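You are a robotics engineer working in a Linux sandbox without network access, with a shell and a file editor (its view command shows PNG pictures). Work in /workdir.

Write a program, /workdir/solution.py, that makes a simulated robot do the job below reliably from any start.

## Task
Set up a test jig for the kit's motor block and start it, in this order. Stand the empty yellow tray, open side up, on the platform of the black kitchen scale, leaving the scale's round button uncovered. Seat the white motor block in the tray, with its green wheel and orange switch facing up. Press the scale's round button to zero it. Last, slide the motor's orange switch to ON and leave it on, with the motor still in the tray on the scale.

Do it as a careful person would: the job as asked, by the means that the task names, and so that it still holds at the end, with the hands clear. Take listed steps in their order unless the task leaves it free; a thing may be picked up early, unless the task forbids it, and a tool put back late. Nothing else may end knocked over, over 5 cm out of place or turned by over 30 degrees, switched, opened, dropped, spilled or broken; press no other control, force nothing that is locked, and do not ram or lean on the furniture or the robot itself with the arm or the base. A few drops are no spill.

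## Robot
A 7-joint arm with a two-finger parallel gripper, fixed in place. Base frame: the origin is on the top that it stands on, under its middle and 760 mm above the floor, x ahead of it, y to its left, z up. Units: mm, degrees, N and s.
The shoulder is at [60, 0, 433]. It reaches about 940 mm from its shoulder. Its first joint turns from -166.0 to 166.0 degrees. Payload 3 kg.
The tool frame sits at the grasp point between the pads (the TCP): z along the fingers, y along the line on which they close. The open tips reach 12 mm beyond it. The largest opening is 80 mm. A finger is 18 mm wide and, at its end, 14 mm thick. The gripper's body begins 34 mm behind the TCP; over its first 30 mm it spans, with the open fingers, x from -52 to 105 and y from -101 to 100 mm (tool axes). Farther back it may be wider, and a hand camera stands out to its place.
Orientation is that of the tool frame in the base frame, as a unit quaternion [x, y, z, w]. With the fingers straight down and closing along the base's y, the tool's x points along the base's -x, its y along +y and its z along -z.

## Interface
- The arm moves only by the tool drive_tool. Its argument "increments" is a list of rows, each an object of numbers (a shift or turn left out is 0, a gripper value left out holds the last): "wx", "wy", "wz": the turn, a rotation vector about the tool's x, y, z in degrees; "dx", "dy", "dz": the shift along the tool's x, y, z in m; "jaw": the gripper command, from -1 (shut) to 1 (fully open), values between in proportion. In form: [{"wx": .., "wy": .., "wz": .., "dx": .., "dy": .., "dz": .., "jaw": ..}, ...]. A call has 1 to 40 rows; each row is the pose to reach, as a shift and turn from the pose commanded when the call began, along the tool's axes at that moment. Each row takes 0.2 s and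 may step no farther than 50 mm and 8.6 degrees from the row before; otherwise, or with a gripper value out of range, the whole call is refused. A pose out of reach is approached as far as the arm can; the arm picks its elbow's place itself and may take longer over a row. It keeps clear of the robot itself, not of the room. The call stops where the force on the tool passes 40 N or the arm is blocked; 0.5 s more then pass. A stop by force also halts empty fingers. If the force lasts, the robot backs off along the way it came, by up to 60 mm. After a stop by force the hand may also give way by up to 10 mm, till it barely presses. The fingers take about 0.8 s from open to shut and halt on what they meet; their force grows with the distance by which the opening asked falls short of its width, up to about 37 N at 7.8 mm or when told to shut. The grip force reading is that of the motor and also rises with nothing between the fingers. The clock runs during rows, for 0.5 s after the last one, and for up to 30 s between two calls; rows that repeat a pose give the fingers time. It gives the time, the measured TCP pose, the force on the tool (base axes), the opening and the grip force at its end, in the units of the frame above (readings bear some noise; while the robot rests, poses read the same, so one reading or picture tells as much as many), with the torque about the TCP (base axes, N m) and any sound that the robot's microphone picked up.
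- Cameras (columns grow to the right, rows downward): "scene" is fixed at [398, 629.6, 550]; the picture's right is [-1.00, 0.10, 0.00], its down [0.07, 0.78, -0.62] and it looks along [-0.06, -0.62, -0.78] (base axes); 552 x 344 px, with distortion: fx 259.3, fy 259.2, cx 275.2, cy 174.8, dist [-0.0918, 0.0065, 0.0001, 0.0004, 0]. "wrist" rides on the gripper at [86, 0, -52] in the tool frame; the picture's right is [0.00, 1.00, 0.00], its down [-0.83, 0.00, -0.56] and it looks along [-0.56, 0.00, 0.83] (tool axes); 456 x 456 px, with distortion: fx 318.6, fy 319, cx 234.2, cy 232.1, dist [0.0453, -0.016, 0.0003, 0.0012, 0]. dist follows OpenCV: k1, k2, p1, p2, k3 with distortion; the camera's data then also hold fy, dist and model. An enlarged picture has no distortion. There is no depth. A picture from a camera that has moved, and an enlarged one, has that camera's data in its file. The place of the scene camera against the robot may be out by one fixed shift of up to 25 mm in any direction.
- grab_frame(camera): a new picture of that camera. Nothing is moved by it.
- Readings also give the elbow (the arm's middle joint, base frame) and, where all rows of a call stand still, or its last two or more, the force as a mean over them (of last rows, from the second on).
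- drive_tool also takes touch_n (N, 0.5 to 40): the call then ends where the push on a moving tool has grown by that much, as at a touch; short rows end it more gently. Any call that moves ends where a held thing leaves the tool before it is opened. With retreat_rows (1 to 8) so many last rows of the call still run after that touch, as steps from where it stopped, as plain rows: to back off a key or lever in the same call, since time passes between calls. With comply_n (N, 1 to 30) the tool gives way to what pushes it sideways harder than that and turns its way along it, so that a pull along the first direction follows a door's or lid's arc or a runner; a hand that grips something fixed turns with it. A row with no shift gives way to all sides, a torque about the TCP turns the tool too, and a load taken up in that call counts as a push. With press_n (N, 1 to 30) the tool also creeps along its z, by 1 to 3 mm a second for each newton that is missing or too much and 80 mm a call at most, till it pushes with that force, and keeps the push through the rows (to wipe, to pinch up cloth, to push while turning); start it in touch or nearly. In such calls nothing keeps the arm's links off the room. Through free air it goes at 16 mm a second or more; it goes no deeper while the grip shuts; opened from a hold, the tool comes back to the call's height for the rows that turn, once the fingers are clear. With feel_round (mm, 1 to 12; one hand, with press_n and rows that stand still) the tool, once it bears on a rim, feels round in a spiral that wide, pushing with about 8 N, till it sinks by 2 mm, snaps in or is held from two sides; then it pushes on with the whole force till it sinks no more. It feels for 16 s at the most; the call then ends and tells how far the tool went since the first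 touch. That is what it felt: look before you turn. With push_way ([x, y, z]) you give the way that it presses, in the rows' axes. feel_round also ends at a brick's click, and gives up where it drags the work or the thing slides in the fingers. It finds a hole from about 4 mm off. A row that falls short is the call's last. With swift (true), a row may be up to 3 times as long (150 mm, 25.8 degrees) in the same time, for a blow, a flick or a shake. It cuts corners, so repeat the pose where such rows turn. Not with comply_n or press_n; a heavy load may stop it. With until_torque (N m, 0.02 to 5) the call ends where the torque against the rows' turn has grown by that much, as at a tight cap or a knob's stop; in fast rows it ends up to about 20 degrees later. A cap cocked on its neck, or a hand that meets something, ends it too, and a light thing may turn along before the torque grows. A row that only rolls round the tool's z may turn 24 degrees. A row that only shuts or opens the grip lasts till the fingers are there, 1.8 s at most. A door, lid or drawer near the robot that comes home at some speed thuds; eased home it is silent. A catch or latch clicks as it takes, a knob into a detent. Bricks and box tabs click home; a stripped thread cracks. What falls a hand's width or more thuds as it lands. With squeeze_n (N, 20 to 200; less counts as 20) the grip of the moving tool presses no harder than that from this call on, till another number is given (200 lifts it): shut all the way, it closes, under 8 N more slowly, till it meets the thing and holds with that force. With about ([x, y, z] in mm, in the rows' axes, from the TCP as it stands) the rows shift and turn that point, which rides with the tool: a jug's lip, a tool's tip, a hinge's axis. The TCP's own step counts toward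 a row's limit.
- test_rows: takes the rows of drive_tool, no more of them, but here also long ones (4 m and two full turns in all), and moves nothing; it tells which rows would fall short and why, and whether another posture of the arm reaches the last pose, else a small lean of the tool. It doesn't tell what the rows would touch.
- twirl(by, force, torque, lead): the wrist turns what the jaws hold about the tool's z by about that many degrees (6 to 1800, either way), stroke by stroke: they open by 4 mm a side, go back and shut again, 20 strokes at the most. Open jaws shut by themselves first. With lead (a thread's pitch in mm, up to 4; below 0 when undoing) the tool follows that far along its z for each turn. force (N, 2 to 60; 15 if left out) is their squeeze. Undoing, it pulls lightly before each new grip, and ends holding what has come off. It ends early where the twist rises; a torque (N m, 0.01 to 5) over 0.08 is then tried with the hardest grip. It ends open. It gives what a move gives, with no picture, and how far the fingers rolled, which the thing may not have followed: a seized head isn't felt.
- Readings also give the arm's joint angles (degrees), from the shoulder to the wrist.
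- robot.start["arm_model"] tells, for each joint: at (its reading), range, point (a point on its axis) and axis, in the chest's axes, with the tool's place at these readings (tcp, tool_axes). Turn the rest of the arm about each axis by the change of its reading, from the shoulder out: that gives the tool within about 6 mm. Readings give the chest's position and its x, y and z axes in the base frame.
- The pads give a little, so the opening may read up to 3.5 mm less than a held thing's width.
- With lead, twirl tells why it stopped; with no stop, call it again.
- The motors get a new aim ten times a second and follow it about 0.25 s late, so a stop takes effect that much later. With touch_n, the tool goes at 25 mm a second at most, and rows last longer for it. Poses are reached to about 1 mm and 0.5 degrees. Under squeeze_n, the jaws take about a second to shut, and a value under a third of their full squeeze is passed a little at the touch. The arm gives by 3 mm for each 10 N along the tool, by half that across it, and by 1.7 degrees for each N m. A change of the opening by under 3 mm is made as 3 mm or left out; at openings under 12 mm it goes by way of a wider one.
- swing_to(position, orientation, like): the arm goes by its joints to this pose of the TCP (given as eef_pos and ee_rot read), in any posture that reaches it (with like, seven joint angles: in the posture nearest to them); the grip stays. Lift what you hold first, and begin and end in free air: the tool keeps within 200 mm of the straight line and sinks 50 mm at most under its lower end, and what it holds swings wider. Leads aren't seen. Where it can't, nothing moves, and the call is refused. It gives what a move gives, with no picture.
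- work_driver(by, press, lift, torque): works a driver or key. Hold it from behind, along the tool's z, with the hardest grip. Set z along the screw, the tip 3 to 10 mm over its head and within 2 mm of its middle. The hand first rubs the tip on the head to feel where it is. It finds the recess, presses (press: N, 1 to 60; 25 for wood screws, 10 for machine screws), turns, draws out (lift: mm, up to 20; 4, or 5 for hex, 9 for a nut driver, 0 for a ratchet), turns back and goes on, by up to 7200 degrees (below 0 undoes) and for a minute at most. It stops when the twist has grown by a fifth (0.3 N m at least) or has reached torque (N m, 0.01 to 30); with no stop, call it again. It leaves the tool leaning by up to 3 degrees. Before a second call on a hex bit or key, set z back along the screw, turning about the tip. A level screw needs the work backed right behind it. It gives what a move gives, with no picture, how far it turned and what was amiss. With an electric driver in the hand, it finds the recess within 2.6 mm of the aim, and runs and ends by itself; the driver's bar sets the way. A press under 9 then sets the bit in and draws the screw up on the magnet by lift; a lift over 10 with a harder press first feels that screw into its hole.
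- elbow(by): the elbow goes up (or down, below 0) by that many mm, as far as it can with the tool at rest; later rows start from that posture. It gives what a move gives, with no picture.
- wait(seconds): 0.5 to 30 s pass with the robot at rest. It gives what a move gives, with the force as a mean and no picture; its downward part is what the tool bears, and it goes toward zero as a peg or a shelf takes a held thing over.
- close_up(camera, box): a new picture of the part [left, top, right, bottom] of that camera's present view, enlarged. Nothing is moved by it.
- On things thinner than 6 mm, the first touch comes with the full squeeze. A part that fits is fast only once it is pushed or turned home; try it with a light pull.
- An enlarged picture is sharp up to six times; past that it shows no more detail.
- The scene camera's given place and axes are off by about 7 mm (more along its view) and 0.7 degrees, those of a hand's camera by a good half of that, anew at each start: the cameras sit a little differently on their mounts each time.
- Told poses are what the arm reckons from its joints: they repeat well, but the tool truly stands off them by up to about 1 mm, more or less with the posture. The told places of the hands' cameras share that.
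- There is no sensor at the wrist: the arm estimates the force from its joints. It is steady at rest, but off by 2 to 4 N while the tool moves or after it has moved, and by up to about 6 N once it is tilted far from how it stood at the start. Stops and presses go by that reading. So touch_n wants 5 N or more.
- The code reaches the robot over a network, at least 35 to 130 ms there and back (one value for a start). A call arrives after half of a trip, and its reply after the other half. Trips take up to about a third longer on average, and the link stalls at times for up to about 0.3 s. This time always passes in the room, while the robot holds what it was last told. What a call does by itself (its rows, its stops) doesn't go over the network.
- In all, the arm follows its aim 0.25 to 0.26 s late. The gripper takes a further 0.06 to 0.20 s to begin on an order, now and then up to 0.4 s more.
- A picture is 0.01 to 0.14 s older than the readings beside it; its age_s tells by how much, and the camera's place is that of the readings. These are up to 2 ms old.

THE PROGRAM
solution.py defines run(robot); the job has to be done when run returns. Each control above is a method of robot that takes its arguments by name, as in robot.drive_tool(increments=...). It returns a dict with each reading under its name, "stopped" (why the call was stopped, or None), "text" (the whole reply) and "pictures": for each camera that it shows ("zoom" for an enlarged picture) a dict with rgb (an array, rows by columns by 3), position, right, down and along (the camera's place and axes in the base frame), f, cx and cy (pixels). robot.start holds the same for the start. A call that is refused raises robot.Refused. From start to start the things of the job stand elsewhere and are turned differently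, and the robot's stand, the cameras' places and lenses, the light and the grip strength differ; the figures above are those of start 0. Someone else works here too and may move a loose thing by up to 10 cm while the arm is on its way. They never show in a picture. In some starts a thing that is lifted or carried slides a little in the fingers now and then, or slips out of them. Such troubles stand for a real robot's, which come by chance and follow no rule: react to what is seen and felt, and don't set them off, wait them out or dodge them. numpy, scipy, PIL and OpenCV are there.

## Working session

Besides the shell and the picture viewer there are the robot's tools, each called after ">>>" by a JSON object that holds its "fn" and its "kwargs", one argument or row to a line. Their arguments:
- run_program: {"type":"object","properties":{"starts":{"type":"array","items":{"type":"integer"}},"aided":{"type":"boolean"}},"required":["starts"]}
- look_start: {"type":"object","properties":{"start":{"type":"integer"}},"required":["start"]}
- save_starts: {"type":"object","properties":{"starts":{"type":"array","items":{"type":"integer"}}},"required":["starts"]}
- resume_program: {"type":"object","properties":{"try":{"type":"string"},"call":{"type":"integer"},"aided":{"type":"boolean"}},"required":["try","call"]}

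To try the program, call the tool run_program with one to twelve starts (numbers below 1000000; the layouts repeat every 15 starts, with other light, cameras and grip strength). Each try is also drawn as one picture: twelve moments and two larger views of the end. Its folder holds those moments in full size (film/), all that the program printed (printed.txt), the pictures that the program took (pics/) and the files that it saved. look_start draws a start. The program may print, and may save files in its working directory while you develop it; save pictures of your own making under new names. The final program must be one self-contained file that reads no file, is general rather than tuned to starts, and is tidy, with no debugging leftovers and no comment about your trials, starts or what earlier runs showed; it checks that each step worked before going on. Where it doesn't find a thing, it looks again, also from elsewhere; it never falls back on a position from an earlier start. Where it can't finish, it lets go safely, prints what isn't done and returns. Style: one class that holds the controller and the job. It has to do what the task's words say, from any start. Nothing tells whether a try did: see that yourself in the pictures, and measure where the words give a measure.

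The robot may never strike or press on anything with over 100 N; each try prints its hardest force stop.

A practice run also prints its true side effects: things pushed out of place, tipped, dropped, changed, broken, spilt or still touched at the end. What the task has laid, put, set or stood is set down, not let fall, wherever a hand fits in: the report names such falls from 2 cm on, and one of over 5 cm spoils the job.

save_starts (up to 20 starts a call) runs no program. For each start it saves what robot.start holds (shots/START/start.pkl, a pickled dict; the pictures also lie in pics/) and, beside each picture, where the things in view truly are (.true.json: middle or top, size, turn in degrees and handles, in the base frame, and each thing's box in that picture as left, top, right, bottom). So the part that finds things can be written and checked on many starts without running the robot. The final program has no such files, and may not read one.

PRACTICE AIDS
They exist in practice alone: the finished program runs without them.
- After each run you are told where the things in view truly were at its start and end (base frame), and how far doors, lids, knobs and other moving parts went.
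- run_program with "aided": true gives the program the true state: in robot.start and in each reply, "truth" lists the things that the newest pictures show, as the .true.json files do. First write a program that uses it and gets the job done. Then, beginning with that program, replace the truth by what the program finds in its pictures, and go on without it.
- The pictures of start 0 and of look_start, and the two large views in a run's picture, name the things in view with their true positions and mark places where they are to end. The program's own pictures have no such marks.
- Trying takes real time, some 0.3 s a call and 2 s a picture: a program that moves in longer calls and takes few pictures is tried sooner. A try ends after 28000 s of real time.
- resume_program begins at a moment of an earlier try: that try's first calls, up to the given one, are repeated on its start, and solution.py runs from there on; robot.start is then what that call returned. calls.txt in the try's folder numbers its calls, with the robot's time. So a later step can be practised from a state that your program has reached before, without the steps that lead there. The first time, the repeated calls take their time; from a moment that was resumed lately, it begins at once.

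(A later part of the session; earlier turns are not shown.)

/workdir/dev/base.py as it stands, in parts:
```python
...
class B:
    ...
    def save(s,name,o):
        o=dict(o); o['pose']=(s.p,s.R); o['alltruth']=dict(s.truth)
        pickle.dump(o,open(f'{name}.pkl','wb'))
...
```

View /tmp/m.png

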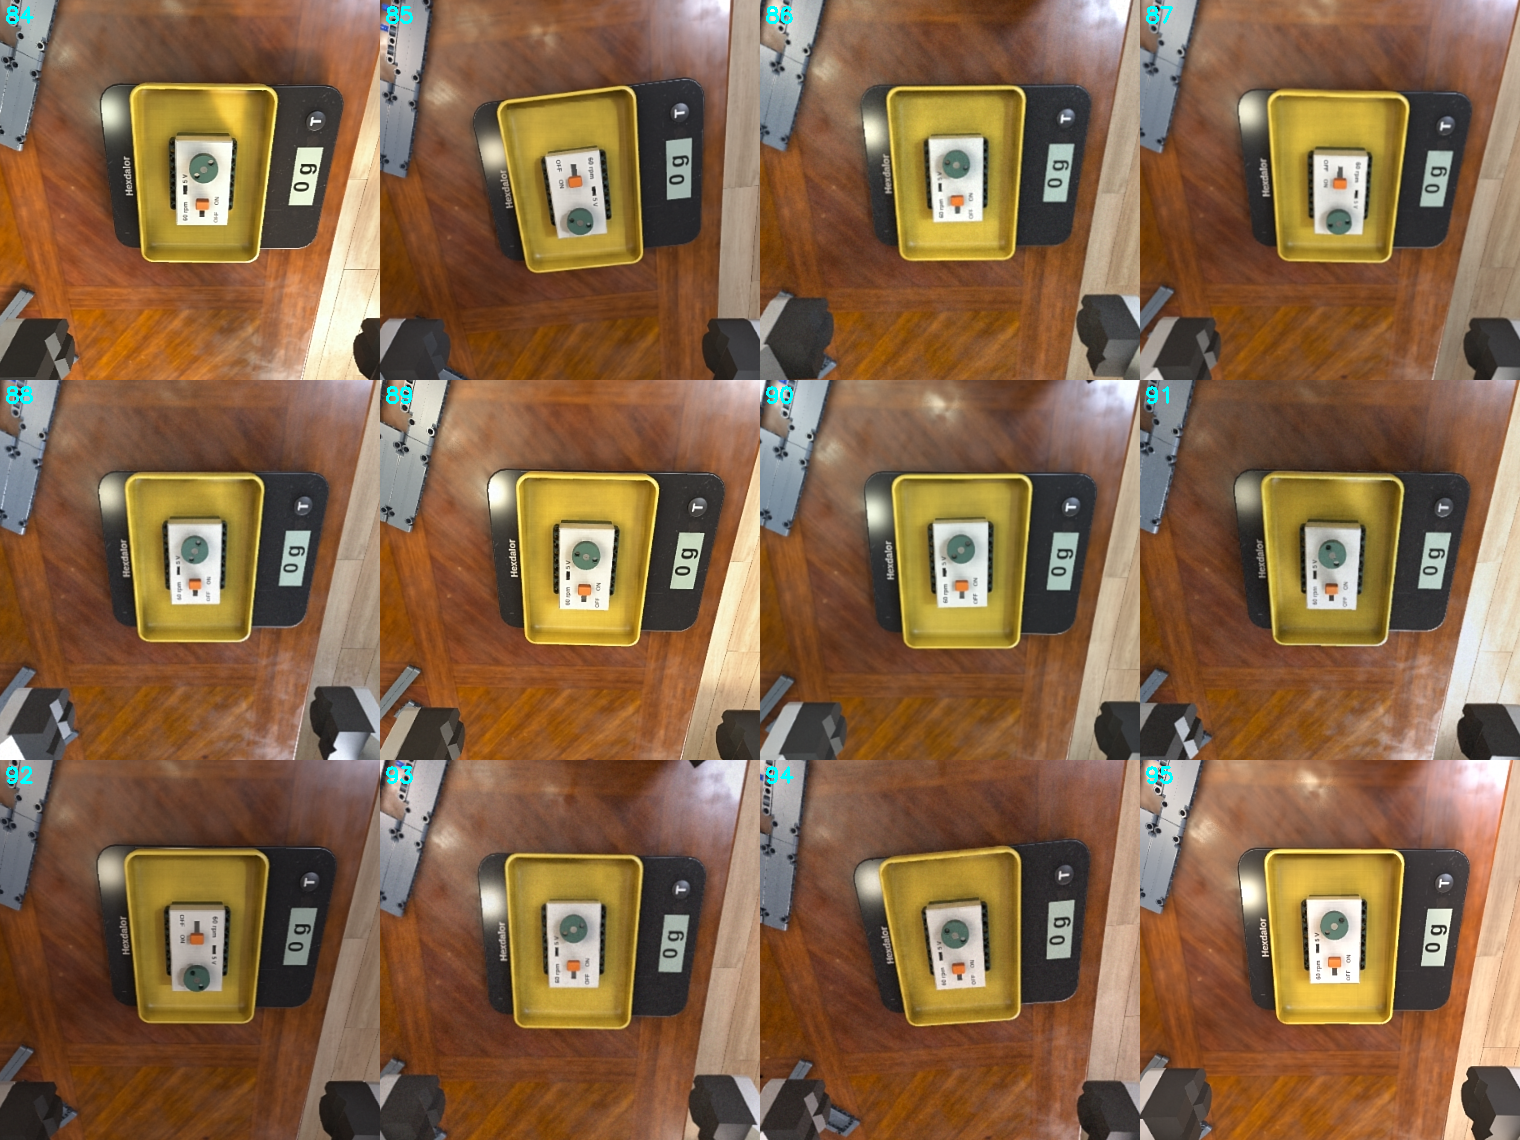

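View /workdir/runs/017_start95/film.png

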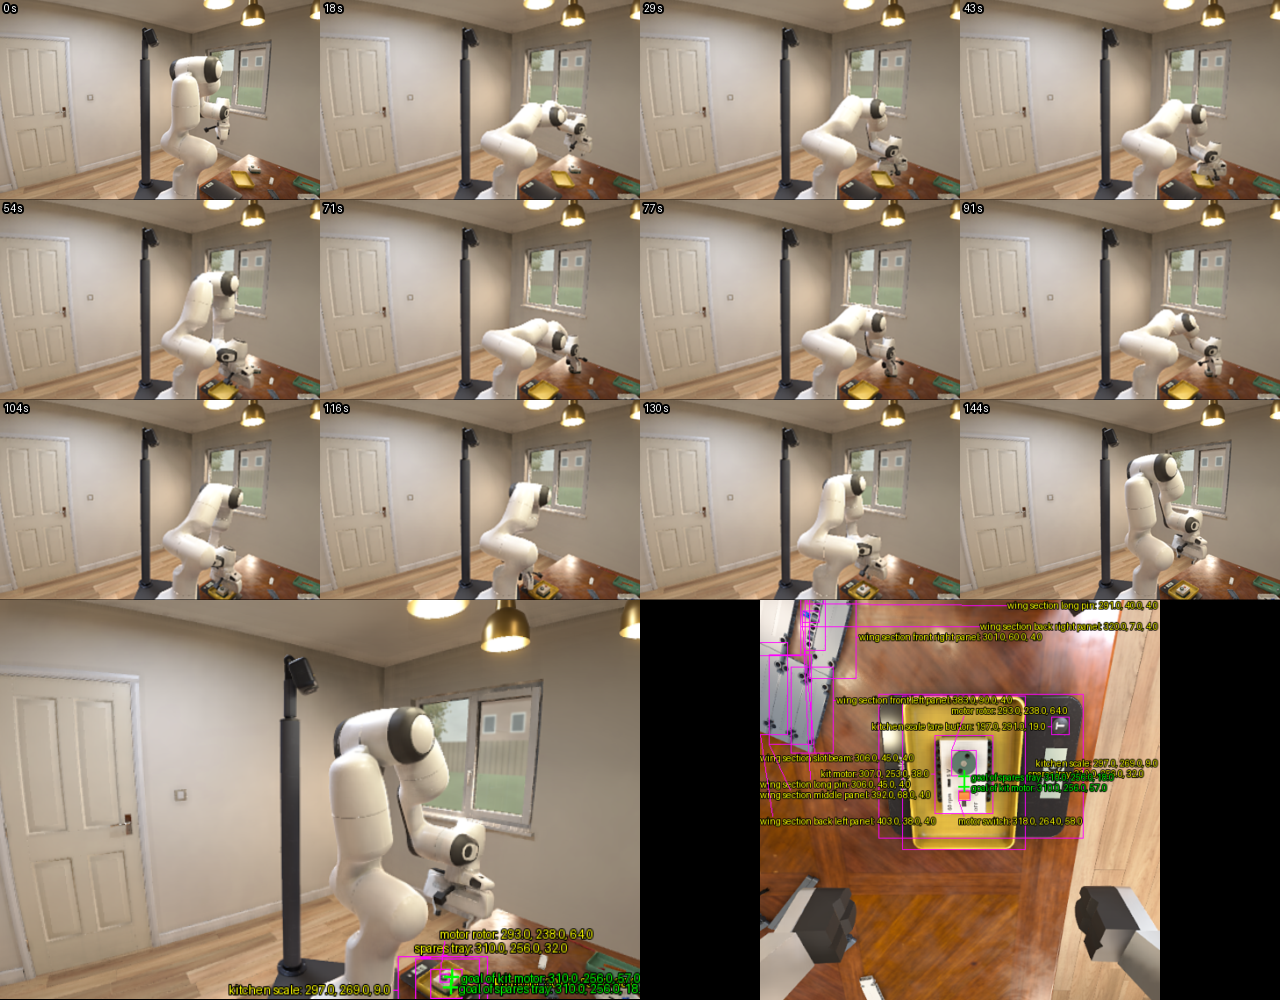

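>>> {"fn": "run_program", "kwargs": {
  "starts": [96,97,98,1234,20011,31420,77777,123456,400003,555560,864209,999990]
}}

```text
start 96: the program ran to its end; ended at 100 s after 67 calls; force stops 0; side effects: none; picture: runs/018_start96/film.png
truly, at the start (base frame, mm): spares tray middle [557.0, 383.0, 14.0], turned -130.0 degrees; kitchen scale pan top [345.0, 291.0, 18.0], turned -135.0 degrees; kit motor middle [550.0, 550.0, 16.0], turned -44.0 degrees; spares tray top [557.0, 383.0, 4.0], turned -130.0 degrees; kitchen scale tare button middle [233.0, 326.0, 19.0], slid to -0.0 (shut 0.0, open 2.0); motor switch middle [530.0, 570.0, 36.0], slid to 0.0 (shut 0.0, open 12.0); kitchen scale middle [332.0, 304.0, 9.0], turned -135.0 degrees
truly, at the end (base frame, mm): spares tray middle [346.0, 293.0, 32.0], turned -135.0 degrees; kitchen scale pan top [345.0, 291.0, 18.0], turned -135.0 degrees; kit motor middle [343.0, 290.0, 38.0], turned -135.0 degrees; spares tray top [346.0, 293.0, 22.0], turned -135.0 degrees; kitchen scale tare button middle [233.0, 326.0, 19.0], slid to -0.0 (shut 0.0, open 2.0); motor switch middle [354.0, 301.0, 58.0], slid to 12.0 (shut 0.0, open 12.0); motor rotor middle [329.0, 276.0, 64.0], turned to 1910.6 degrees (shut 0.0, open 360.0); kitchen scale middle [332.0, 304.0, 9.0], turned -135.0 degrees; wing section front left panel middle [419.0, 126.0, 4.0], turned -160.0 degrees; wing section front right panel middle [336.0, 95.0, 4.0], turned -160.0 degrees; wing section slot beam middle [341.0, 80.0, 4.0], turned -160.0 degrees; wing section long pin middle [341.0, 80.0, 4.0], turned -70.0 degrees; wing section middle panel middle [427.0, 103.0, 4.0], turned -160.0 degrees; wing section end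 beam middle [302.0, 49.0, 4.0], turned -70.0 degrees; wing section back left panel middle [438.0, 73.0, 4.0], turned -160.0 degrees; wing section back right panel middle [355.0, 43.0, 4.0], turned -160.0 degrees
truly, parts that move: kitchen scale tare button slides from 0 (shut) to 2 (open) mm: -0 at the start, -0 to 1.5 on the way, -0 at the end; motor switch slides from 0 (shut) to 12 (open) mm: 0 at the start, 0 to 12 on the way, 12 at the end; motor rotor turns from 0 (shut) to 360 (open) degrees: 0 at the start, 0 to 1910.6 on the way, 1910.6 at the end
Done: tray on the scale
Done: motor in the tray
Done: scale zeroed
Done: motor switched on

start 97: the program ran to its end; ended at 121 s after 85 calls; force stops 0; side effects: none; picture: runs/018_start97/film.png
truly, at the start (base frame, mm): spares tray middle [432.0, 443.0, 14.0], turned 142.0 degrees; kitchen scale pan top [345.0, 291.0, 18.0], turned -135.0 degrees; kit motor middle [519.0, 619.0, 16.0], turned -112.0 degrees; spares tray top [432.0, 443.0, 4.0], turned 142.0 degrees; kitchen scale tare button middle [233.0, 326.0, 19.0], slid to -0.0 (shut 0.0, open 2.0); wing section front left panel middle [419.0, 126.0, 4.0], turned -160.0 degrees; wing section middle panel middle [427.0, 103.0, 4.0], turned -160.0 degrees; wing section back left panel middle [438.0, 73.0, 4.0], turned -160.0 degrees; wing section left edge pin middle [467.0, 62.0, 4.0], turned -70.0 degrees; wing section right edge pin middle [422.0, 46.0, 4.0], turned -70.0 degrees; short pin middle [433.0, 39.0, 2.0], turned -157.0 degrees; wing section front right panel middle [336.0, 95.0, 4.0], turned -160.0 degrees; wing section slot beam middle [341.0, 80.0, 4.0], turned -160.0 degrees; kitchen scale middle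 [332.0, 304.0, 9.0], turned -135.0 degrees; wing section back right panel middle [355.0, 43.0, 4.0], turned -160.0 degrees; eleven-hole beam middle [620.0, 93.0, 4.0], turned 161.0 degrees
truly, at the end (base frame, mm): spares tray middle [347.0, 293.0, 32.0], turned 45.0 degrees; kitchen scale pan top [345.0, 291.0, 18.0], turned -135.0 degrees; kit motor middle [342.0, 288.0, 38.0], turned -134.0 degrees; spares tray top [347.0, 293.0, 22.0], turned 45.0 degrees; kitchen scale tare button middle [233.0, 326.0, 19.0], slid to -0.0 (shut 0.0, open 2.0); motor switch middle [354.0, 299.0, 58.0], slid to 12.0 (shut 0.0, open 12.0); motor rotor middle [328.0, 273.0, 64.0], turned to 5298.2 degrees (shut 0.0, open 360.0); kitchen scale middle [332.0, 304.0, 9.0], turned -135.0 degrees; wing section front left panel middle [419.0, 126.0, 4.0], turned -160.0 degrees; wing section front right panel middle [336.0, 95.0, 4.0], turned -160.0 degrees; wing section slot beam middle [341.0, 80.0, 4.0], turned -160.0 degrees; wing section long pin middle [341.0, 80.0, 4.0], turned -70.0 degrees; wing section long pin middle [326.0, 75.0, 4.0], turned -70.0 degrees; wing section middle panel middle [427.0, 103.0, 4.0], turned -160.0 degrees; wing section end beam middle [302.0, 49.0, 4.0], turned -70.0 degrees; wing section back left panel middle [438.0, 73.0, 4.0], turned -160.0 degrees
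truly, parts that move: kitchen scale tare button slides from 0 (shut) to 2 (open) mm: -0 at the start, -0 to 1.6 on the way, -0 at the end; motor rotor turns from 0 (shut) to 360 (open) degrees: 0 at the start, 0 to 5298.2 on the way, 5298.2 at the end; motor switch slides from 0 (shut) to 12 (open) mm: 0 at the start, 0 to 12 on the way, 12 at the end
The tray isn't where it was.
Done: tray on the scale
Done: motor in the tray
Done: scale zeroed
Done: motor switched on

start 98: the program ran to its end; ended at 98 s after 65 calls; force stops 0; side effects: none; picture: runs/018_start98/film.png
truly, at the start (base frame, mm): spares tray middle [486.0, 441.0, 14.0], turned 131.0 degrees; kitchen scale pan top [345.0, 291.0, 18.0], turned -135.0 degrees; kit motor middle [556.0, 558.0, 16.0], turned 30.0 degrees; spares tray top [486.0, 441.0, 4.0], turned 131.0 degrees; kitchen scale tare button middle [233.0, 326.0, 19.0], slid to -0.0 (shut 0.0, open 2.0); motor switch middle [532.0, 544.0, 36.0], slid to 0.0 (shut 0.0, open 12.0); wing section front left panel middle [419.0, 126.0, 4.0], turned -160.0 degrees; wing section middle panel middle [427.0, 103.0, 4.0], turned -160.0 degrees; wing section left edge pin middle [467.0, 62.0, 4.0], turned -70.0 degrees; wing section back left panel middle [438.0, 73.0, 4.0], turned -160.0 degrees; eleven-hole beam middle [620.0, 93.0, 4.0], turned 161.0 degrees; short pin middle [670.0, 195.0, 2.0], turned 99.0 degrees; wing section right edge pin middle [422.0, 46.0, 4.0], turned -70.0 degrees; long pin middle [665.0, 132.0, 2.0], turned -162.0 degrees; short pin middle [433.0, 39.0, 2.0], turned -157.0 degrees; short pin middle [676.0, 196.0, 2.0], turned 98.0 degrees
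truly, at the end (base frame, mm): spares tray middle [345.0, 292.0, 32.0], turned 45.0 degrees; kitchen scale pan top [345.0, 291.0, 18.0], turned -135.0 degrees; kit motor middle [350.0, 295.0, 38.0], turned 44.0 degrees; spares tray top [345.0, 292.0, 22.0], turned 45.0 degrees; kitchen scale tare button middle [233.0, 326.0, 19.0], slid to -0.0 (shut 0.0, open 2.0); motor switch middle [338.0, 283.0, 58.0], slid to 12.0 (shut 0.0, open 12.0); motor rotor middle [364.0, 309.0, 64.0], turned to 2007.8 degrees (shut 0.0, open 360.0); kitchen scale middle [332.0, 304.0, 9.0], turned -135.0 degrees; wing section front left panel middle [419.0, 126.0, 4.0], turned -160.0 degrees; wing section front right panel middle [336.0, 95.0, 4.0], turned -160.0 degrees; wing section slot beam middle [341.0, 80.0, 4.0], turned -160.0 degrees; wing section long pin middle [341.0, 80.0, 4.0], turned -70.0 degrees; wing section middle panel middle [427.0, 103.0, 4.0], turned -160.0 degrees; wing section end beam middle [302.0, 49.0, 4.0], turned -70.0 degrees; wing section back left panel middle [438.0, 73.0, 4.0], turned -160.0 degrees; wing section back right panel middle [355.0, 43.0, 4.0], turned -160.0 degrees
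truly, parts that move: kitchen scale tare button slides from 0 (shut) to 2 (open) mm: -0 at the start, -0 to 1.5 on the way, -0 at the end; motor switch slides from 0 (shut) to 12 (open) mm: 0 at the start, 0 to 12 on the way, 12 at the end; motor rotor turns from 0 (shut) to 360 (open) degrees: 0 at the start, 0 to 2007.8 on the way, 2007.8 at the end
Done: tray on the scale
Done: motor in the tray
Done: scale zeroed
Done: motor switched on

start 1234: the program ran to its end; ended at 179 s after 117 calls; force stops 0; side effects: none; picture: runs/018_start1234/film.png
truly, at the start (base frame, mm): spares tray middle [634.0, 10.0, 14.0], turned -78.0 degrees; kitchen scale pan top [450.0, -38.0, 18.0], turned 180.0 degrees; kit motor middle [901.0, 11.0, 16.0], turned 156.0 degrees; spares tray top [634.0, 10.0, 4.0], turned -78.0 degrees; motor switch middle [926.0, -1.0, 36.0], slid to 0.0 (shut 0.0, open 12.0); wing section back left panel middle [361.0, -258.0, 4.0], turned 155.0 degrees; wing section right edge pin middle [331.0, -266.0, 4.0], turned -115.0 degrees; wing section middle panel middle [375.0, -229.0, 4.0], turned 155.0 degrees; short pin middle [334.0, -279.0, 2.0], turned 158.0 degrees; wing section left edge pin middle [374.0, -286.0, 4.0], turned -115.0 degrees; wing section front left panel middle [385.0, -207.0, 4.0], turned 155.0 degrees; wing section back right panel middle [281.0, -221.0, 4.0], turned 155.0 degrees; wing section slot beam middle [298.0, -185.0, 4.0], turned 155.0 degrees; wing section long pin middle [298.0, -185.0, 4.0], turned -115.0 degrees; wing section front right panel middle [305.0, -170.0, 4.0], turned 155.0 degrees; wing section long pin middle [284.0, -178.0, 4.0], turned -115.0 degrees
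truly, at the end (base frame, mm): spares tray middle [450.0, -37.0, 32.0], turned -180.0 degrees; kitchen scale pan top [450.0, -38.0, 18.0], turned 180.0 degrees; kit motor middle [447.0, -37.0, 38.0], turned -179.0 degrees; spares tray top [450.0, -37.0, 22.0], turned -180.0 degrees; kitchen scale tare button middle [395.0, 66.0, 19.0], slid to -0.0 (shut 0.0, open 2.0); motor switch middle [463.0, -37.0, 58.0], slid to 12.0 (shut 0.0, open 12.0); motor rotor middle [427.0, -37.0, 64.0], turned to 2015.0 degrees (shut 0.0, open 360.0); kitchen scale middle [450.0, -20.0, 9.0], turned 180.0 degrees; wing section front right panel middle [305.0, -170.0, 4.0], turned 155.0 degrees; wing section front left panel middle [385.0, -207.0, 4.0], turned 155.0 degrees; wing section slot beam middle [298.0, -185.0, 4.0], turned 155.0 degrees; wing section long pin middle [298.0, -185.0, 4.0], turned -115.0 degrees; wing section long pin middle [284.0, -178.0, 4.0], turned -115.0 degrees; wing section middle panel middle [375.0, -229.0, 4.0], turned 155.0 degrees; wing section end beam middle [248.0, -179.0, 4.0], turned -115.0 degrees; wing section back right panel middle [281.0, -221.0, 4.0], turned 155.0 degrees
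truly, parts that move: motor switch slides from 0 (shut) to 12 (open) mm: 0 at the start, 0 to 12 on the way, 12 at the end; kitchen scale tare button slides from 0 (shut) to 2 (open) mm: -0 at the start, -0 to 1.4 on the way, -0 at the end; motor rotor turns from 0 (shut) to 360 (open) degrees: -0 at the start, -0 to 2015 on the way, 2015 at the end
The tray isn't where it was.
Done: tray on the scale
The motor slipped out of the fingers.
The motor isn't where it was.
Done: motor in the tray
Done: scale zeroed
Done: motor switched on

start 20011: the program ran to its end; ended at 90 s after 65 calls; force stops 0; side effects: none; picture: runs/018_start20011/film.png
truly, at the start (base frame, mm): spares tray middle [560.0, 445.0, 14.0], turned -163.0 degrees; kitchen scale pan top [380.0, 327.0, 18.0], turned -135.0 degrees; kit motor middle [447.0, 544.0, 16.0], turned -116.0 degrees; spares tray top [560.0, 445.0, 4.0], turned -163.0 degrees; kitchen scale tare button middle [268.0, 361.0, 19.0], slid to -0.0 (shut 0.0, open 2.0); motor switch middle [459.0, 570.0, 36.0], slid to 0.0 (shut 0.0, open 12.0); kitchen scale middle [368.0, 339.0, 9.0], turned -135.0 degrees; motor rotor middle [438.0, 526.0, 42.0], turned to -0.0 degrees (shut 0.0, open 360.0); wing section front left panel middle [454.0, 161.0, 4.0], turned -160.0 degrees; wing section front right panel middle [371.0, 131.0, 4.0], turned -160.0 degrees; wing section slot beam middle [377.0, 116.0, 4.0], turned -160.0 degrees; wing section long pin middle [377.0, 116.0, 4.0], turned -70.0 degrees; wing section middle panel middle [462.0, 138.0, 4.0], turned -160.0 degrees; wing section long pin middle [362.0, 110.0, 4.0], turned -70.0 degrees; wing section end beam middle [337.0, 84.0, 4.0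], turned -70.0 degrees; wing section back left panel middle [473.0, 108.0, 4.0], turned -160.0 degrees
truly, at the end (base frame, mm): spares tray middle [381.0, 328.0, 32.0], turned -135.0 degrees; kitchen scale pan top [380.0, 327.0, 18.0], turned -135.0 degrees; kit motor middle [377.0, 325.0, 38.0], turned -135.0 degrees; spares tray top [381.0, 328.0, 22.0], turned -135.0 degrees; kitchen scale tare button middle [268.0, 361.0, 19.0], slid to -0.0 (shut 0.0, open 2.0); motor switch middle [388.0, 336.0, 58.0], slid to 12.0 (shut 0.0, open 12.0); motor rotor middle [362.0, 311.0, 64.0], turned to 1914.2 degrees (shut 0.0, open 360.0); kitchen scale middle [368.0, 339.0, 9.0], turned -135.0 degrees; wing section front left panel middle [454.0, 161.0, 4.0], turned -160.0 degrees; wing section front right panel middle [371.0, 131.0, 4.0], turned -160.0 degrees; wing section slot beam middle [377.0, 116.0, 4.0], turned -160.0 degrees; wing section long pin middle [377.0, 116.0, 4.0], turned -70.0 degrees; wing section middle panel middle [462.0, 138.0, 4.0], turned -160.0 degrees; wing section end beam middle [337.0, 84.0, 4.0], turned -70.0 degrees; wing section back left panel middle [473.0, 108.0, 4.0], turned -160.0 degrees; wing section back right panel middle [391.0, 78.0, 4.0], turned -160.0 degrees
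truly, parts that move: kitchen scale tare button slides from 0 (shut) to 2 (open) mm: -0 at the start, -0 to 1.6 on the way, -0 at the end; motor switch slides from 0 (shut) to 12 (open) mm: 0 at the start, 0 to 12 on the way, 12 at the end; motor rotor turns from 0 (shut) to 360 (open) degrees: -0 at the start, -0 to 1914.2 on the way, 1914.2 at the end
Done: tray on the scale
Done: motor in the tray
Done: scale zeroed
Done: motor switched on

start 31420: the program ran to its end; ended at 147 s after 106 calls; force stops 0; side effects: none; picture: runs/018_start31420/film.png
truly, at the start (base frame, mm): spares tray middle [617.0, 21.0, 14.0], turned -60.0 degrees; kitchen scale pan top [400.0, -38.0, 18.0], turned 180.0 degrees; kit motor middle [859.0, 35.0, 16.0], turned 22.0 degrees; spares tray top [617.0, 21.0, 4.0], turned -60.0 degrees; kitchen scale tare button middle [345.0, 66.0, 19.0], slid to -0.0 (shut 0.0, open 2.0); motor switch middle [833.0, 24.0, 36.0], slid to 0.0 (shut 0.0, open 12.0); kitchen scale middle [400.0, -20.0, 9.0], turned 180.0 degrees; wing section front left panel middle [335.0, -207.0, 4.0], turned 155.0 degrees; wing section middle panel middle [325.0, -229.0, 4.0], turned 155.0 degrees; wing section front right panel middle [255.0, -170.0, 4.0], turned 155.0 degrees; fifteen-hole beam middle [604.0, -282.0, 4.0], turned 140.0 degrees; wide panel middle [656.0, -248.0, 4.0], turned -135.0 degrees; fifteen-hole beam middle [600.0, -290.0, 4.0], turned 140.0 degrees; wing section back left panel middle [311.0, -258.0, 4.0], turned 155.0 degrees; wing section slot beam middle [248.0, -185.0, 4.0], turned 155.0 degrees; short pin middle [581.0, -323.0, 2.0], turned 119.0 degrees
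truly, at the end (base frame, mm): spares tray middle [401.0, -39.0, 32.0], turned 180.0 degrees; kitchen scale pan top [400.0, -38.0, 18.0], turned 180.0 degrees; kit motor middle [406.0, -38.0, 38.0], turned -1.0 degrees; spares tray top [401.0, -39.0, 22.0], turned 180.0 degrees; kitchen scale tare button middle [345.0, 66.0, 19.0], slid to -0.0 (shut 0.0, open 2.0); motor switch middle [390.0, -38.0, 58.0], slid to 12.0 (shut 0.0, open 12.0); motor rotor middle [426.0, -38.0, 64.0], turned to 2018.6 degrees (shut 0.0, open 360.0); kitchen scale middle [400.0, -20.0, 9.0], turned 180.0 degrees; wing section front left panel middle [335.0, -207.0, 4.0], turned 155.0 degrees; wing section front right panel middle [255.0, -170.0, 4.0], turned 155.0 degrees; wing section middle panel middle [325.0, -229.0, 4.0], turned 155.0 degrees; wing section slot beam middle [248.0, -185.0, 4.0], turned 155.0 degrees; wing section long pin middle [248.0, -185.0, 4.0], turned -115.0 degrees; wing section long pin middle [234.0, -178.0, 4.0], turned -115.0 degrees; wing section back left panel middle [311.0, -258.0, 4.0], turned 155.0 degrees; wing section end beam middle [198.0, -179.0, 4.0], turned -115.0 degrees
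truly, parts that move: kitchen scale tare button slides from 0 (shut) to 2 (open) mm: -0 at the start, -0 to 1.5 on the way, -0 at the end; motor switch slides from 0 (shut) to 12 (open) mm: 0 at the start, 0 to 12 on the way, 12 at the end; motor rotor turns from 0 (shut) to 360 (open) degrees: -0 at the start, -0 to 2018.6 on the way, 2018.6 at the end
The tray isn't where it was.
Done: tray on the scale
The motor slipped out of the fingers.
Done: motor in the tray
Done: scale zeroed
Done: motor switched on

start 77777: the program ran to its end; ended at 110 s after 72 calls; force stops 0; side effects: none; picture: runs/018_start77777/film.png
truly, at the start (base frame, mm): spares tray middle [472.0, 464.0, 14.0], turned 133.0 degrees; kitchen scale pan top [345.0, 291.0, 18.0], turned -135.0 degrees; kit motor middle [654.0, 554.0, 16.0], turned 175.0 degrees; spares tray top [472.0, 464.0, 4.0], turned 133.0 degrees; kitchen scale tare button middle [233.0, 326.0, 19.0], slid to -0.0 (shut 0.0, open 2.0); motor switch middle [682.0, 551.0, 36.0], slid to 0.0 (shut 0.0, open 12.0); kitchen scale middle [332.0, 304.0, 9.0], turned -135.0 degrees; wing section front left panel middle [419.0, 126.0, 4.0], turned -160.0 degrees; fifteen-hole beam middle [662.0, 263.0, 4.0], turned -175.0 degrees; fifteen-hole beam middle [665.0, 255.0, 4.0], turned -175.0 degrees; wing section middle panel middle [427.0, 103.0, 4.0], turned -160.0 degrees; wide panel middle [675.0, 324.0, 4.0], turned -90.0 degrees; short pin middle [674.0, 218.0, 2.0], turned 164.0 degrees; short pin middle [670.0, 195.0, 2.0], turned 99.0 degrees; wing section back left panel middle [438.0, 73.0, 4.0], turned -160.0 degrees; short pin middle [676.0, 196.0, 2.0], turned 98.0 degrees
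truly, at the end (base frame, mm): spares tray middle [345.0, 291.0, 32.0], turned 45.0 degrees; kitchen scale pan top [345.0, 291.0, 18.0], turned -135.0 degrees; kit motor middle [343.0, 290.0, 38.0], turned -135.0 degrees; spares tray top [345.0, 291.0, 22.0], turned 45.0 degrees; kitchen scale tare button middle [233.0, 326.0, 19.0], slid to -0.0 (shut 0.0, open 2.0); motor switch middle [354.0, 301.0, 58.0], slid to 12.0 (shut 0.0, open 12.0); motor rotor middle [329.0, 276.0, 64.0], turned to 2004.2 degrees (shut 0.0, open 360.0); kitchen scale middle [332.0, 304.0, 9.0], turned -135.0 degrees; wing section front right panel middle [336.0, 95.0, 4.0], turned -160.0 degrees; wing section front left panel middle [419.0, 126.0, 4.0], turned -160.0 degrees; wing section slot beam middle [341.0, 80.0, 4.0], turned -160.0 degrees; wing section long pin middle [341.0, 80.0, 4.0], turned -70.0 degrees; wing section long pin middle [326.0, 75.0, 4.0], turned -70.0 degrees; wing section middle panel middle [427.0, 103.0, 4.0], turned -160.0 degrees; wing section back right panel middle [355.0, 43.0, 4.0], turned -160.0 degrees; wing section back left panel middle [438.0, 73.0, 4.0], turned -160.0 degrees
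truly, parts that move: kitchen scale tare button slides from 0 (shut) to 2 (open) mm: -0 at the start, -0 to 1.6 on the way, -0 at the end; motor switch slides from 0 (shut) to 12 (open) mm: 0 at the start, 0 to 12 on the way, 12 at the end; motor rotor turns from 0 (shut) to 360 (open) degrees: 0 at the start, 0 to 2004.2 on the way, 2004.2 at the end
Done: tray on the scale
The motor isn't where it was.
Done: motor in the tray
Done: scale zeroed
Done: motor switched on

start 123456: the program ran to its end; ended at 127 s after 85 calls; force stops 0; side effects: none; picture: runs/018_start123456/film.png
truly, at the start (base frame, mm): spares tray middle [557.0, 383.0, 14.0], turned -129.0 degrees; kitchen scale pan top [345.0, 291.0, 18.0], turned -135.0 degrees; kit motor middle [550.0, 550.0, 16.0], turned -44.0 degrees; spares tray top [557.0, 383.0, 4.0], turned -129.0 degrees; kitchen scale tare button middle [233.0, 326.0, 19.0], slid to -0.0 (shut 0.0, open 2.0); motor switch middle [530.0, 570.0, 36.0], slid to 0.0 (shut 0.0, open 12.0); wing section left edge pin middle [467.0, 62.0, 4.0], turned -70.0 degrees; wing section back left panel middle [438.0, 73.0, 4.0], turned -160.0 degrees; wing section middle panel middle [427.0, 103.0, 4.0], turned -160.0 degrees; wing section front left panel middle [419.0, 126.0, 4.0], turned -160.0 degrees; wing section right edge pin middle [422.0, 46.0, 4.0], turned -70.0 degrees; short pin middle [433.0, 39.0, 2.0], turned -157.0 degrees; large section long pin middle [577.0, 13.0, 4.0], turned 141.0 degrees; large section long pin middle [587.0, 25.0, 4.0], turned 141.0 degrees; large section long pin middle [566.0, 0.0, 4.0], turned 141.0 degrees; large section long pin middle [561.0, -6.0, 4.0], turned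 141.0 degrees
truly, at the end (base frame, mm): spares tray middle [346.0, 292.0, 32.0], turned -135.0 degrees; kitchen scale pan top [345.0, 291.0, 18.0], turned -135.0 degrees; kit motor middle [344.0, 289.0, 38.0], turned -134.0 degrees; spares tray top [346.0, 292.0, 22.0], turned -135.0 degrees; kitchen scale tare button middle [233.0, 326.0, 19.0], slid to -0.0 (shut 0.0, open 2.0); motor switch middle [355.0, 301.0, 58.0], slid to 12.0 (shut 0.0, open 12.0); motor rotor middle [330.0, 275.0, 64.0], turned to 1928.6 degrees (shut 0.0, open 360.0); kitchen scale middle [332.0, 304.0, 9.0], turned -135.0 degrees; wing section front left panel middle [419.0, 126.0, 4.0], turned -160.0 degrees; wing section front right panel middle [336.0, 95.0, 4.0], turned -160.0 degrees; wing section slot beam middle [341.0, 80.0, 4.0], turned -160.0 degrees; wing section long pin middle [341.0, 80.0, 4.0], turned -70.0 degrees; wing section middle panel middle [427.0, 103.0, 4.0], turned -160.0 degrees; wing section end beam middle [302.0, 49.0, 4.0], turned -70.0 degrees; wing section back left panel middle [438.0, 73.0, 4.0], turned -160.0 degrees; wing section back right panel middle [355.0, 43.0, 4.0], turned -160.0 degrees
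truly, parts that move: kitchen scale tare button slides from 0 (shut) to 2 (open) mm: -0 at the start, -0 to 1.5 on the way, -0 at the end; motor switch slides from 0 (shut) to 12 (open) mm: 0 at the start, 0 to 12 on the way, 12 at the end; motor rotor turns from 0 (shut) to 360 (open) degrees: 0 at the start, 0 to 1928.6 on the way, 1928.6 at the end
Done: tray on the scale
The motor slipped out of the fingers.
Done: motor in the tray
Done: scale zeroed
Done: motor switched on

start 400003: the program ran to its end; ended at 110 s after 70 calls; force stops 0; side effects: none; picture: runs/018_start400003/film.png
truly, at the start (base frame, mm): spares tray middle [530.0, 460.0, 14.0], turned -45.0 degrees; kitchen scale pan top [380.0, 327.0, 18.0], turned -135.0 degrees; kit motor middle [624.0, 525.0, 16.0], turned -39.0 degrees; spares tray top [530.0, 460.0, 4.0], turned -45.0 degrees; kitchen scale tare button middle [268.0, 361.0, 19.0], slid to -0.0 (shut 0.0, open 2.0); wing section middle panel middle [462.0, 138.0, 4.0], turned -160.0 degrees; wing section front left panel middle [454.0, 161.0, 4.0], turned -160.0 degrees; wing section back left panel middle [473.0, 108.0, 4.0], turned -160.0 degrees; wing section left edge pin middle [503.0, 98.0, 4.0], turned -70.0 degrees; wing section right edge pin middle [458.0, 81.0, 4.0], turned -70.0 degrees; short pin middle [468.0, 74.0, 2.0], turned -157.0 degrees; eleven-hole beam middle [655.0, 129.0, 4.0], turned 161.0 degrees; wing section front right panel middle [371.0, 131.0, 4.0], turned -160.0 degrees; wing section slot beam middle [377.0, 116.0, 4.0], turned -160.0 degrees; large section long pin middle [622.0, 60.0, 4.0], turned 141.0 degrees; wing section back right panel middle [391.0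, 78.0, 4.0], turned -160.0 degrees
truly, at the end (base frame, mm): spares tray middle [380.0, 326.0, 32.0], turned -135.0 degrees; kitchen scale pan top [380.0, 327.0, 18.0], turned -135.0 degrees; kit motor middle [376.0, 323.0, 38.0], turned -135.0 degrees; spares tray top [380.0, 326.0, 22.0], turned -135.0 degrees; kitchen scale tare button middle [268.0, 361.0, 19.0], slid to -0.0 (shut 0.0, open 2.0); motor switch middle [387.0, 335.0, 58.0], slid to 12.0 (shut 0.0, open 12.0); motor rotor middle [362.0, 309.0, 64.0], turned to 2040.2 degrees (shut 0.0, open 360.0); kitchen scale middle [368.0, 339.0, 9.0], turned -135.0 degrees; wing section front right panel middle [371.0, 131.0, 4.0], turned -160.0 degrees; wing section front left panel middle [454.0, 161.0, 4.0], turned -160.0 degrees; wing section slot beam middle [377.0, 116.0, 4.0], turned -160.0 degrees; wing section long pin middle [377.0, 116.0, 4.0], turned -70.0 degrees; wing section long pin middle [362.0, 110.0, 4.0], turned -70.0 degrees; wing section middle panel middle [462.0, 138.0, 4.0], turned -160.0 degrees; wing section end beam middle [337.0, 84.0, 4.0], turned -70.0 degrees; wing section back right panel middle [391.0, 78.0, 4.0], turned -160.0 degrees
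truly, parts that move: kitchen scale tare button slides from 0 (shut) to 2 (open) mm: -0 at the start, -0 to 1.6 on the way, -0 at the end; motor rotor turns from 0 (shut) to 360 (open) degrees: 0 at the start, 0 to 2040.2 on the way, 2040.2 at the end; motor switch slides from 0 (shut) to 12 (open) mm: 0 at the start, 0 to 12 on the way, 12 at the end
Done: tray on the scale
Done: motor in the tray
Done: scale zeroed
Done: motor switched on

start 555560: the program ran to its end; ended at 135 s after 82 calls; force stops 0; side effects: none; picture: runs/018_start555560/film.png
truly, at the start (base frame, mm): spares tray middle [479.0, 423.0, 14.0], turned -90.0 degrees; kitchen scale pan top [310.0, 256.0, 18.0], turned -135.0 degrees; kit motor middle [626.0, 556.0, 16.0], turned -179.0 degrees; spares tray top [479.0, 423.0, 4.0], turned -90.0 degrees; motor switch middle [654.0, 557.0, 36.0], slid to 0.0 (shut 0.0, open 12.0); kitchen scale middle [297.0, 269.0, 9.0], turned -135.0 degrees; wing section front left panel middle [383.0, 90.0, 4.0], turned -160.0 degrees; wing section middle panel middle [392.0, 68.0, 4.0], turned -160.0 degrees; wing section front right panel middle [301.0, 60.0, 4.0], turned -160.0 degrees; wide panel middle [640.0, 288.0, 4.0], turned -90.0 degrees; fifteen-hole beam middle [627.0, 227.0, 4.0], turned -175.0 degrees; wing section slot beam middle [306.0, 45.0, 4.0], turned -160.0 degrees; fifteen-hole beam middle [629.0, 219.0, 4.0], turned -175.0 degrees; wing section back left panel middle [403.0, 38.0, 4.0], turned -160.0 degrees; motor rotor middle [606.0, 556.0, 42.0], turned to 0.0 degrees (shut 0.0, open 360.0); short pin middle [639.0, 182.0, 2.0], turned 164.0 degrees
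truly, at the end (base frame, mm): spares tray middle [309.0, 257.0, 32.0], turned -135.0 degrees; kit motor middle [308.0, 254.0, 38.0], turned -135.0 degrees; spares tray top [309.0, 257.0, 22.0], turned -135.0 degrees; kitchen scale tare button middle [197.0, 291.0, 19.0], slid to -0.0 (shut 0.0, open 2.0); motor switch middle [319.0, 265.0, 58.0], slid to 12.0 (shut 0.0, open 12.0); motor rotor middle [294.0, 240.0, 64.0], turned to 2112.2 degrees (shut 0.0, open 360.0); kitchen scale middle [297.0, 269.0, 9.0], turned -135.0 degrees; wing section front left panel middle [383.0, 90.0, 4.0], turned -160.0 degrees; wing section front right panel middle [301.0, 60.0, 4.0], turned -160.0 degrees; wing section slot beam middle [306.0, 45.0, 4.0], turned -160.0 degrees; wing section long pin middle [306.0, 45.0, 4.0], turned -70.0 degrees; wing section middle panel middle [392.0, 68.0, 4.0], turned -160.0 degrees; wing section back left panel middle [403.0, 38.0, 4.0], turned -160.0 degrees; wing section end beam middle [267.0, 14.0, 4.0], turned -70.0 degrees; wing section back right panel middle [320.0, 7.0, 4.0], turned -160.0 degrees; pin pusher middle [286.0, -93.0, 5.0], turned -130.0 degrees
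truly, parts that move: motor switch slides from 0 (shut) to 12 (open) mm: 0 at the start, 0 to 12 on the way, 12 at the end; motor rotor turns from 0 (shut) to 360 (open) degrees: 0 at the start, 0 to 2112.2 on the way, 2112.2 at the end; kitchen scale tare button slides from 0 (shut) to 2 (open) mm: -0 at the start, -0 to 1.5 on the way, -0 at the end
Done: tray on the scale
Done: motor in the tray
Done: scale zeroed
Done: motor switched on

start 864209: the program ran to its end; ended at 128 s after 79 calls; force stops 0; side effects: none; picture: runs/018_start864209/film.png
truly, at the start (base frame, mm): spares tray middle [505.0, 396.0, 14.0], turned 159.0 degrees; kitchen scale pan top [345.0, 291.0, 18.0], turned -135.0 degrees; kit motor middle [641.0, 610.0, 16.0], turned -121.0 degrees; spares tray top [505.0, 396.0, 4.0], turned 159.0 degrees; kitchen scale tare button middle [233.0, 326.0, 19.0], slid to -0.0 (shut 0.0, open 2.0); motor switch middle [655.0, 634.0, 36.0], slid to 0.0 (shut 0.0, open 12.0); wing section left edge pin middle [467.0, 62.0, 4.0], turned -70.0 degrees; short pin middle [433.0, 39.0, 2.0], turned -157.0 degrees; wing section back left panel middle [438.0, 73.0, 4.0], turned -160.0 degrees; wing section right edge pin middle [422.0, 46.0, 4.0], turned -70.0 degrees; large section short pin middle [538.0, -28.0, 4.0], turned -39.0 degrees; large section front beam middle [551.0, -18.0, 4.0], turned -129.0 degrees; large section long pin middle [531.0, -43.0, 4.0], turned 141.0 degrees; large section long pin middle [556.0, -12.0, 4.0], turned 141.0 degrees; large section long pin middle [561.0, -6.0, 4.0], turned 141.0 degrees; large section long pin middle [521.0, -55.0, 4.0], turned 141.0 degrees
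truly, at the end (base frame, mm): spares tray middle [343.0, 292.0, 32.0], turned 45.0 degrees; kitchen scale pan top [345.0, 291.0, 18.0], turned -135.0 degrees; kit motor middle [340.0, 291.0, 38.0], turned -135.0 degrees; spares tray top [343.0, 292.0, 22.0], turned 45.0 degrees; kitchen scale tare button middle [233.0, 326.0, 19.0], slid to -0.0 (shut 0.0, open 2.0); motor switch middle [352.0, 302.0, 58.0], slid to 12.0 (shut 0.0, open 12.0); motor rotor middle [326.0, 277.0, 64.0], turned to 2000.6 degrees (shut 0.0, open 360.0); kitchen scale middle [332.0, 304.0, 9.0], turned -135.0 degrees; wing section front right panel middle [336.0, 95.0, 4.0], turned -160.0 degrees; wing section front left panel middle [419.0, 126.0, 4.0], turned -160.0 degrees; wing section slot beam middle [341.0, 80.0, 4.0], turned -160.0 degrees; wing section long pin middle [341.0, 80.0, 4.0], turned -70.0 degrees; wing section middle panel middle [427.0, 103.0, 4.0], turned -160.0 degrees; wing section back right panel middle [355.0, 43.0, 4.0], turned -160.0 degrees; wing section back left panel middle [438.0, 73.0, 4.0], turned -160.0 degrees; pin pusher middle [322.0, -58.0, 5.0], turned -130.0 degrees
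truly, parts that move: kitchen scale tare button slides from 0 (shut) to 2 (open) mm: -0 at the start, -0 to 1.5 on the way, -0 at the end; motor switch slides from 0 (shut) to 12 (open) mm: 0 at the start, 0 to 12 on the way, 12 at the end; motor rotor turns from 0 (shut) to 360 (open) degrees: -0 at the start, -0 to 2000.6 on the way, 2000.6 at the end
Done: tray on the scale
Done: motor in the tray
Done: scale zeroed
Done: motor switched on

start 999990: the program ran to its end; ended at 123 s after 80 calls; force stops 0; side effects: none; picture: runs/018_start999990/film.png
truly, at the start (base frame, mm): spares tray middle [463.0, 410.0, 14.0], turned 56.0 degrees; kitchen scale pan top [310.0, 256.0, 18.0], turned -135.0 degrees; kit motor middle [638.0, 587.0, 16.0], turned -58.0 degrees; spares tray top [463.0, 410.0, 4.0], turned 56.0 degrees; kitchen scale tare button middle [197.0, 291.0, 19.0], slid to -0.0 (shut 0.0, open 2.0); motor switch middle [623.0, 611.0, 36.0], slid to 0.0 (shut 0.0, open 12.0); kitchen scale middle [297.0, 269.0, 9.0], turned -135.0 degrees; wing section front left panel middle [383.0, 90.0, 4.0], turned -160.0 degrees; wing section front right panel middle [301.0, 60.0, 4.0], turned -160.0 degrees; wing section middle panel middle [392.0, 68.0, 4.0], turned -160.0 degrees; wing section slot beam middle [306.0, 45.0, 4.0], turned -160.0 degrees
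truly, at the end (base frame, mm): spares tray middle [311.0, 255.0, 32.0], turned 44.0 degrees; kitchen scale pan top [310.0, 256.0, 18.0], turned -135.0 degrees; kit motor middle [308.0, 257.0, 38.0], turned -136.0 degrees; spares tray top [311.0, 255.0, 22.0], turned 44.0 degrees; kitchen scale tare button middle [197.0, 291.0, 19.0], slid to -0.0 (shut 0.0, open 2.0); motor switch middle [320.0, 268.0, 58.0], slid to 12.0 (shut 0.0, open 12.0); motor rotor middle [294.0, 243.0, 64.0], turned to 2043.8 degrees (shut 0.0, open 360.0); kitchen scale middle [297.0, 269.0, 9.0], turned -135.0 degrees; wing section front left panel middle [383.0, 90.0, 4.0], turned -160.0 degrees; wing section front right panel middle [301.0, 60.0, 4.0], turned -160.0 degrees; wing section slot beam middle [306.0, 45.0, 4.0], turned -160.0 degrees; wing section long pin middle [306.0, 45.0, 4.0], turned -70.0 degrees; wing section middle panel middle [392.0, 68.0, 4.0], turned -160.0 degrees; wing section long pin middle [291.0, 40.0, 4.0], turned -70.0 degrees; wing section back left panel middle [403.0, 38.0, 4.0], turned -160.0 degrees; wing section end beam middle [266.0, 14.0, 4.0], turned -70.0 degrees
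truly, parts that move: kitchen scale tare button slides from 0 (shut) to 2 (open) mm: -0 at the start, -0 to 1.5 on the way, -0 at the end; motor switch slides from 0 (shut) to 12 (open) mm: 0 at the start, 0 to 12 on the way, 12 at the end; motor rotor turns from 0 (shut) to 360 (open) degrees: 0 at the start, 0 to 2043.8 on the way, 2043.8 at the end
Done: tray on the scale
Done: motor in the tray
Done: scale zeroed
Done: motor switched on
```

```bash
cd /workdir; python3 - <<'E'
import glob,numpy as np,cv2
from PIL import Image
ims=[]
for s in [96, 97, 98, 1234, 20011, 31420, 77777, 123456, 400003, 555560, 864209, 999990]:
    f=sorted(glob.glob(f'runs/018_start{s}/pics/*wrist.png'))[-1]
    im=np.array(Image.open(f).convert('RGB'))[70:330,98:398].copy()
    cv2.putText(im,str(s),(5,18),0,0.55,(0,255,255),2); ims.append(im)
Image.fromarray(np.vstack([np.hstack(ims[k:k+4]) for k in (0,4,8)])).save('/tmp/m.png')
E
tail -16 runs/018_start97/calls.txt | cut -c1-170; cat dev/vis.py dev/job.py | cmp - solution.py && echo same; grep -nE "open\(|imwrite|truth|pickle|sleep" solution.py; grep -c "^class " solution.py; cp dev/vis.py dev/vis_v3.py; cp dev/job.py dev/job_v3.py
```

```text
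70 104.4 s drive_tool
71 107.1 s drive_tool
72 108.1 s drive_tool
73 109.3 s drive_tool
74 110.4 s drive_tool
75 110.5 s grab_frame
76 111.8 s drive_tool
77 112.7 s drive_tool
78 114.5 s drive_tool
79 116.5 s drive_tool
80 117.4 s drive_tool
81 118.6 s drive_tool
82 119.7 s drive_tool
83 119.8 s grab_frame
84 121.1 s drive_tool
85 121.1 s grab_frame
same
1
```

View /tmp/m.png

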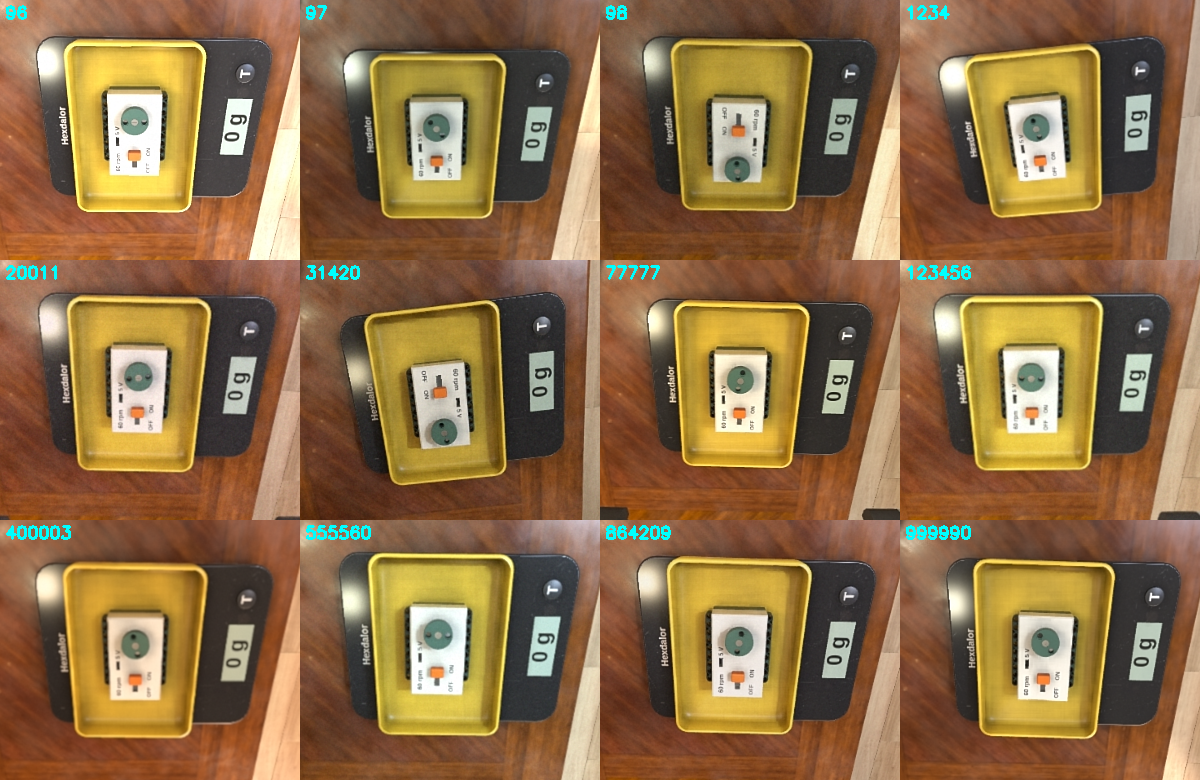

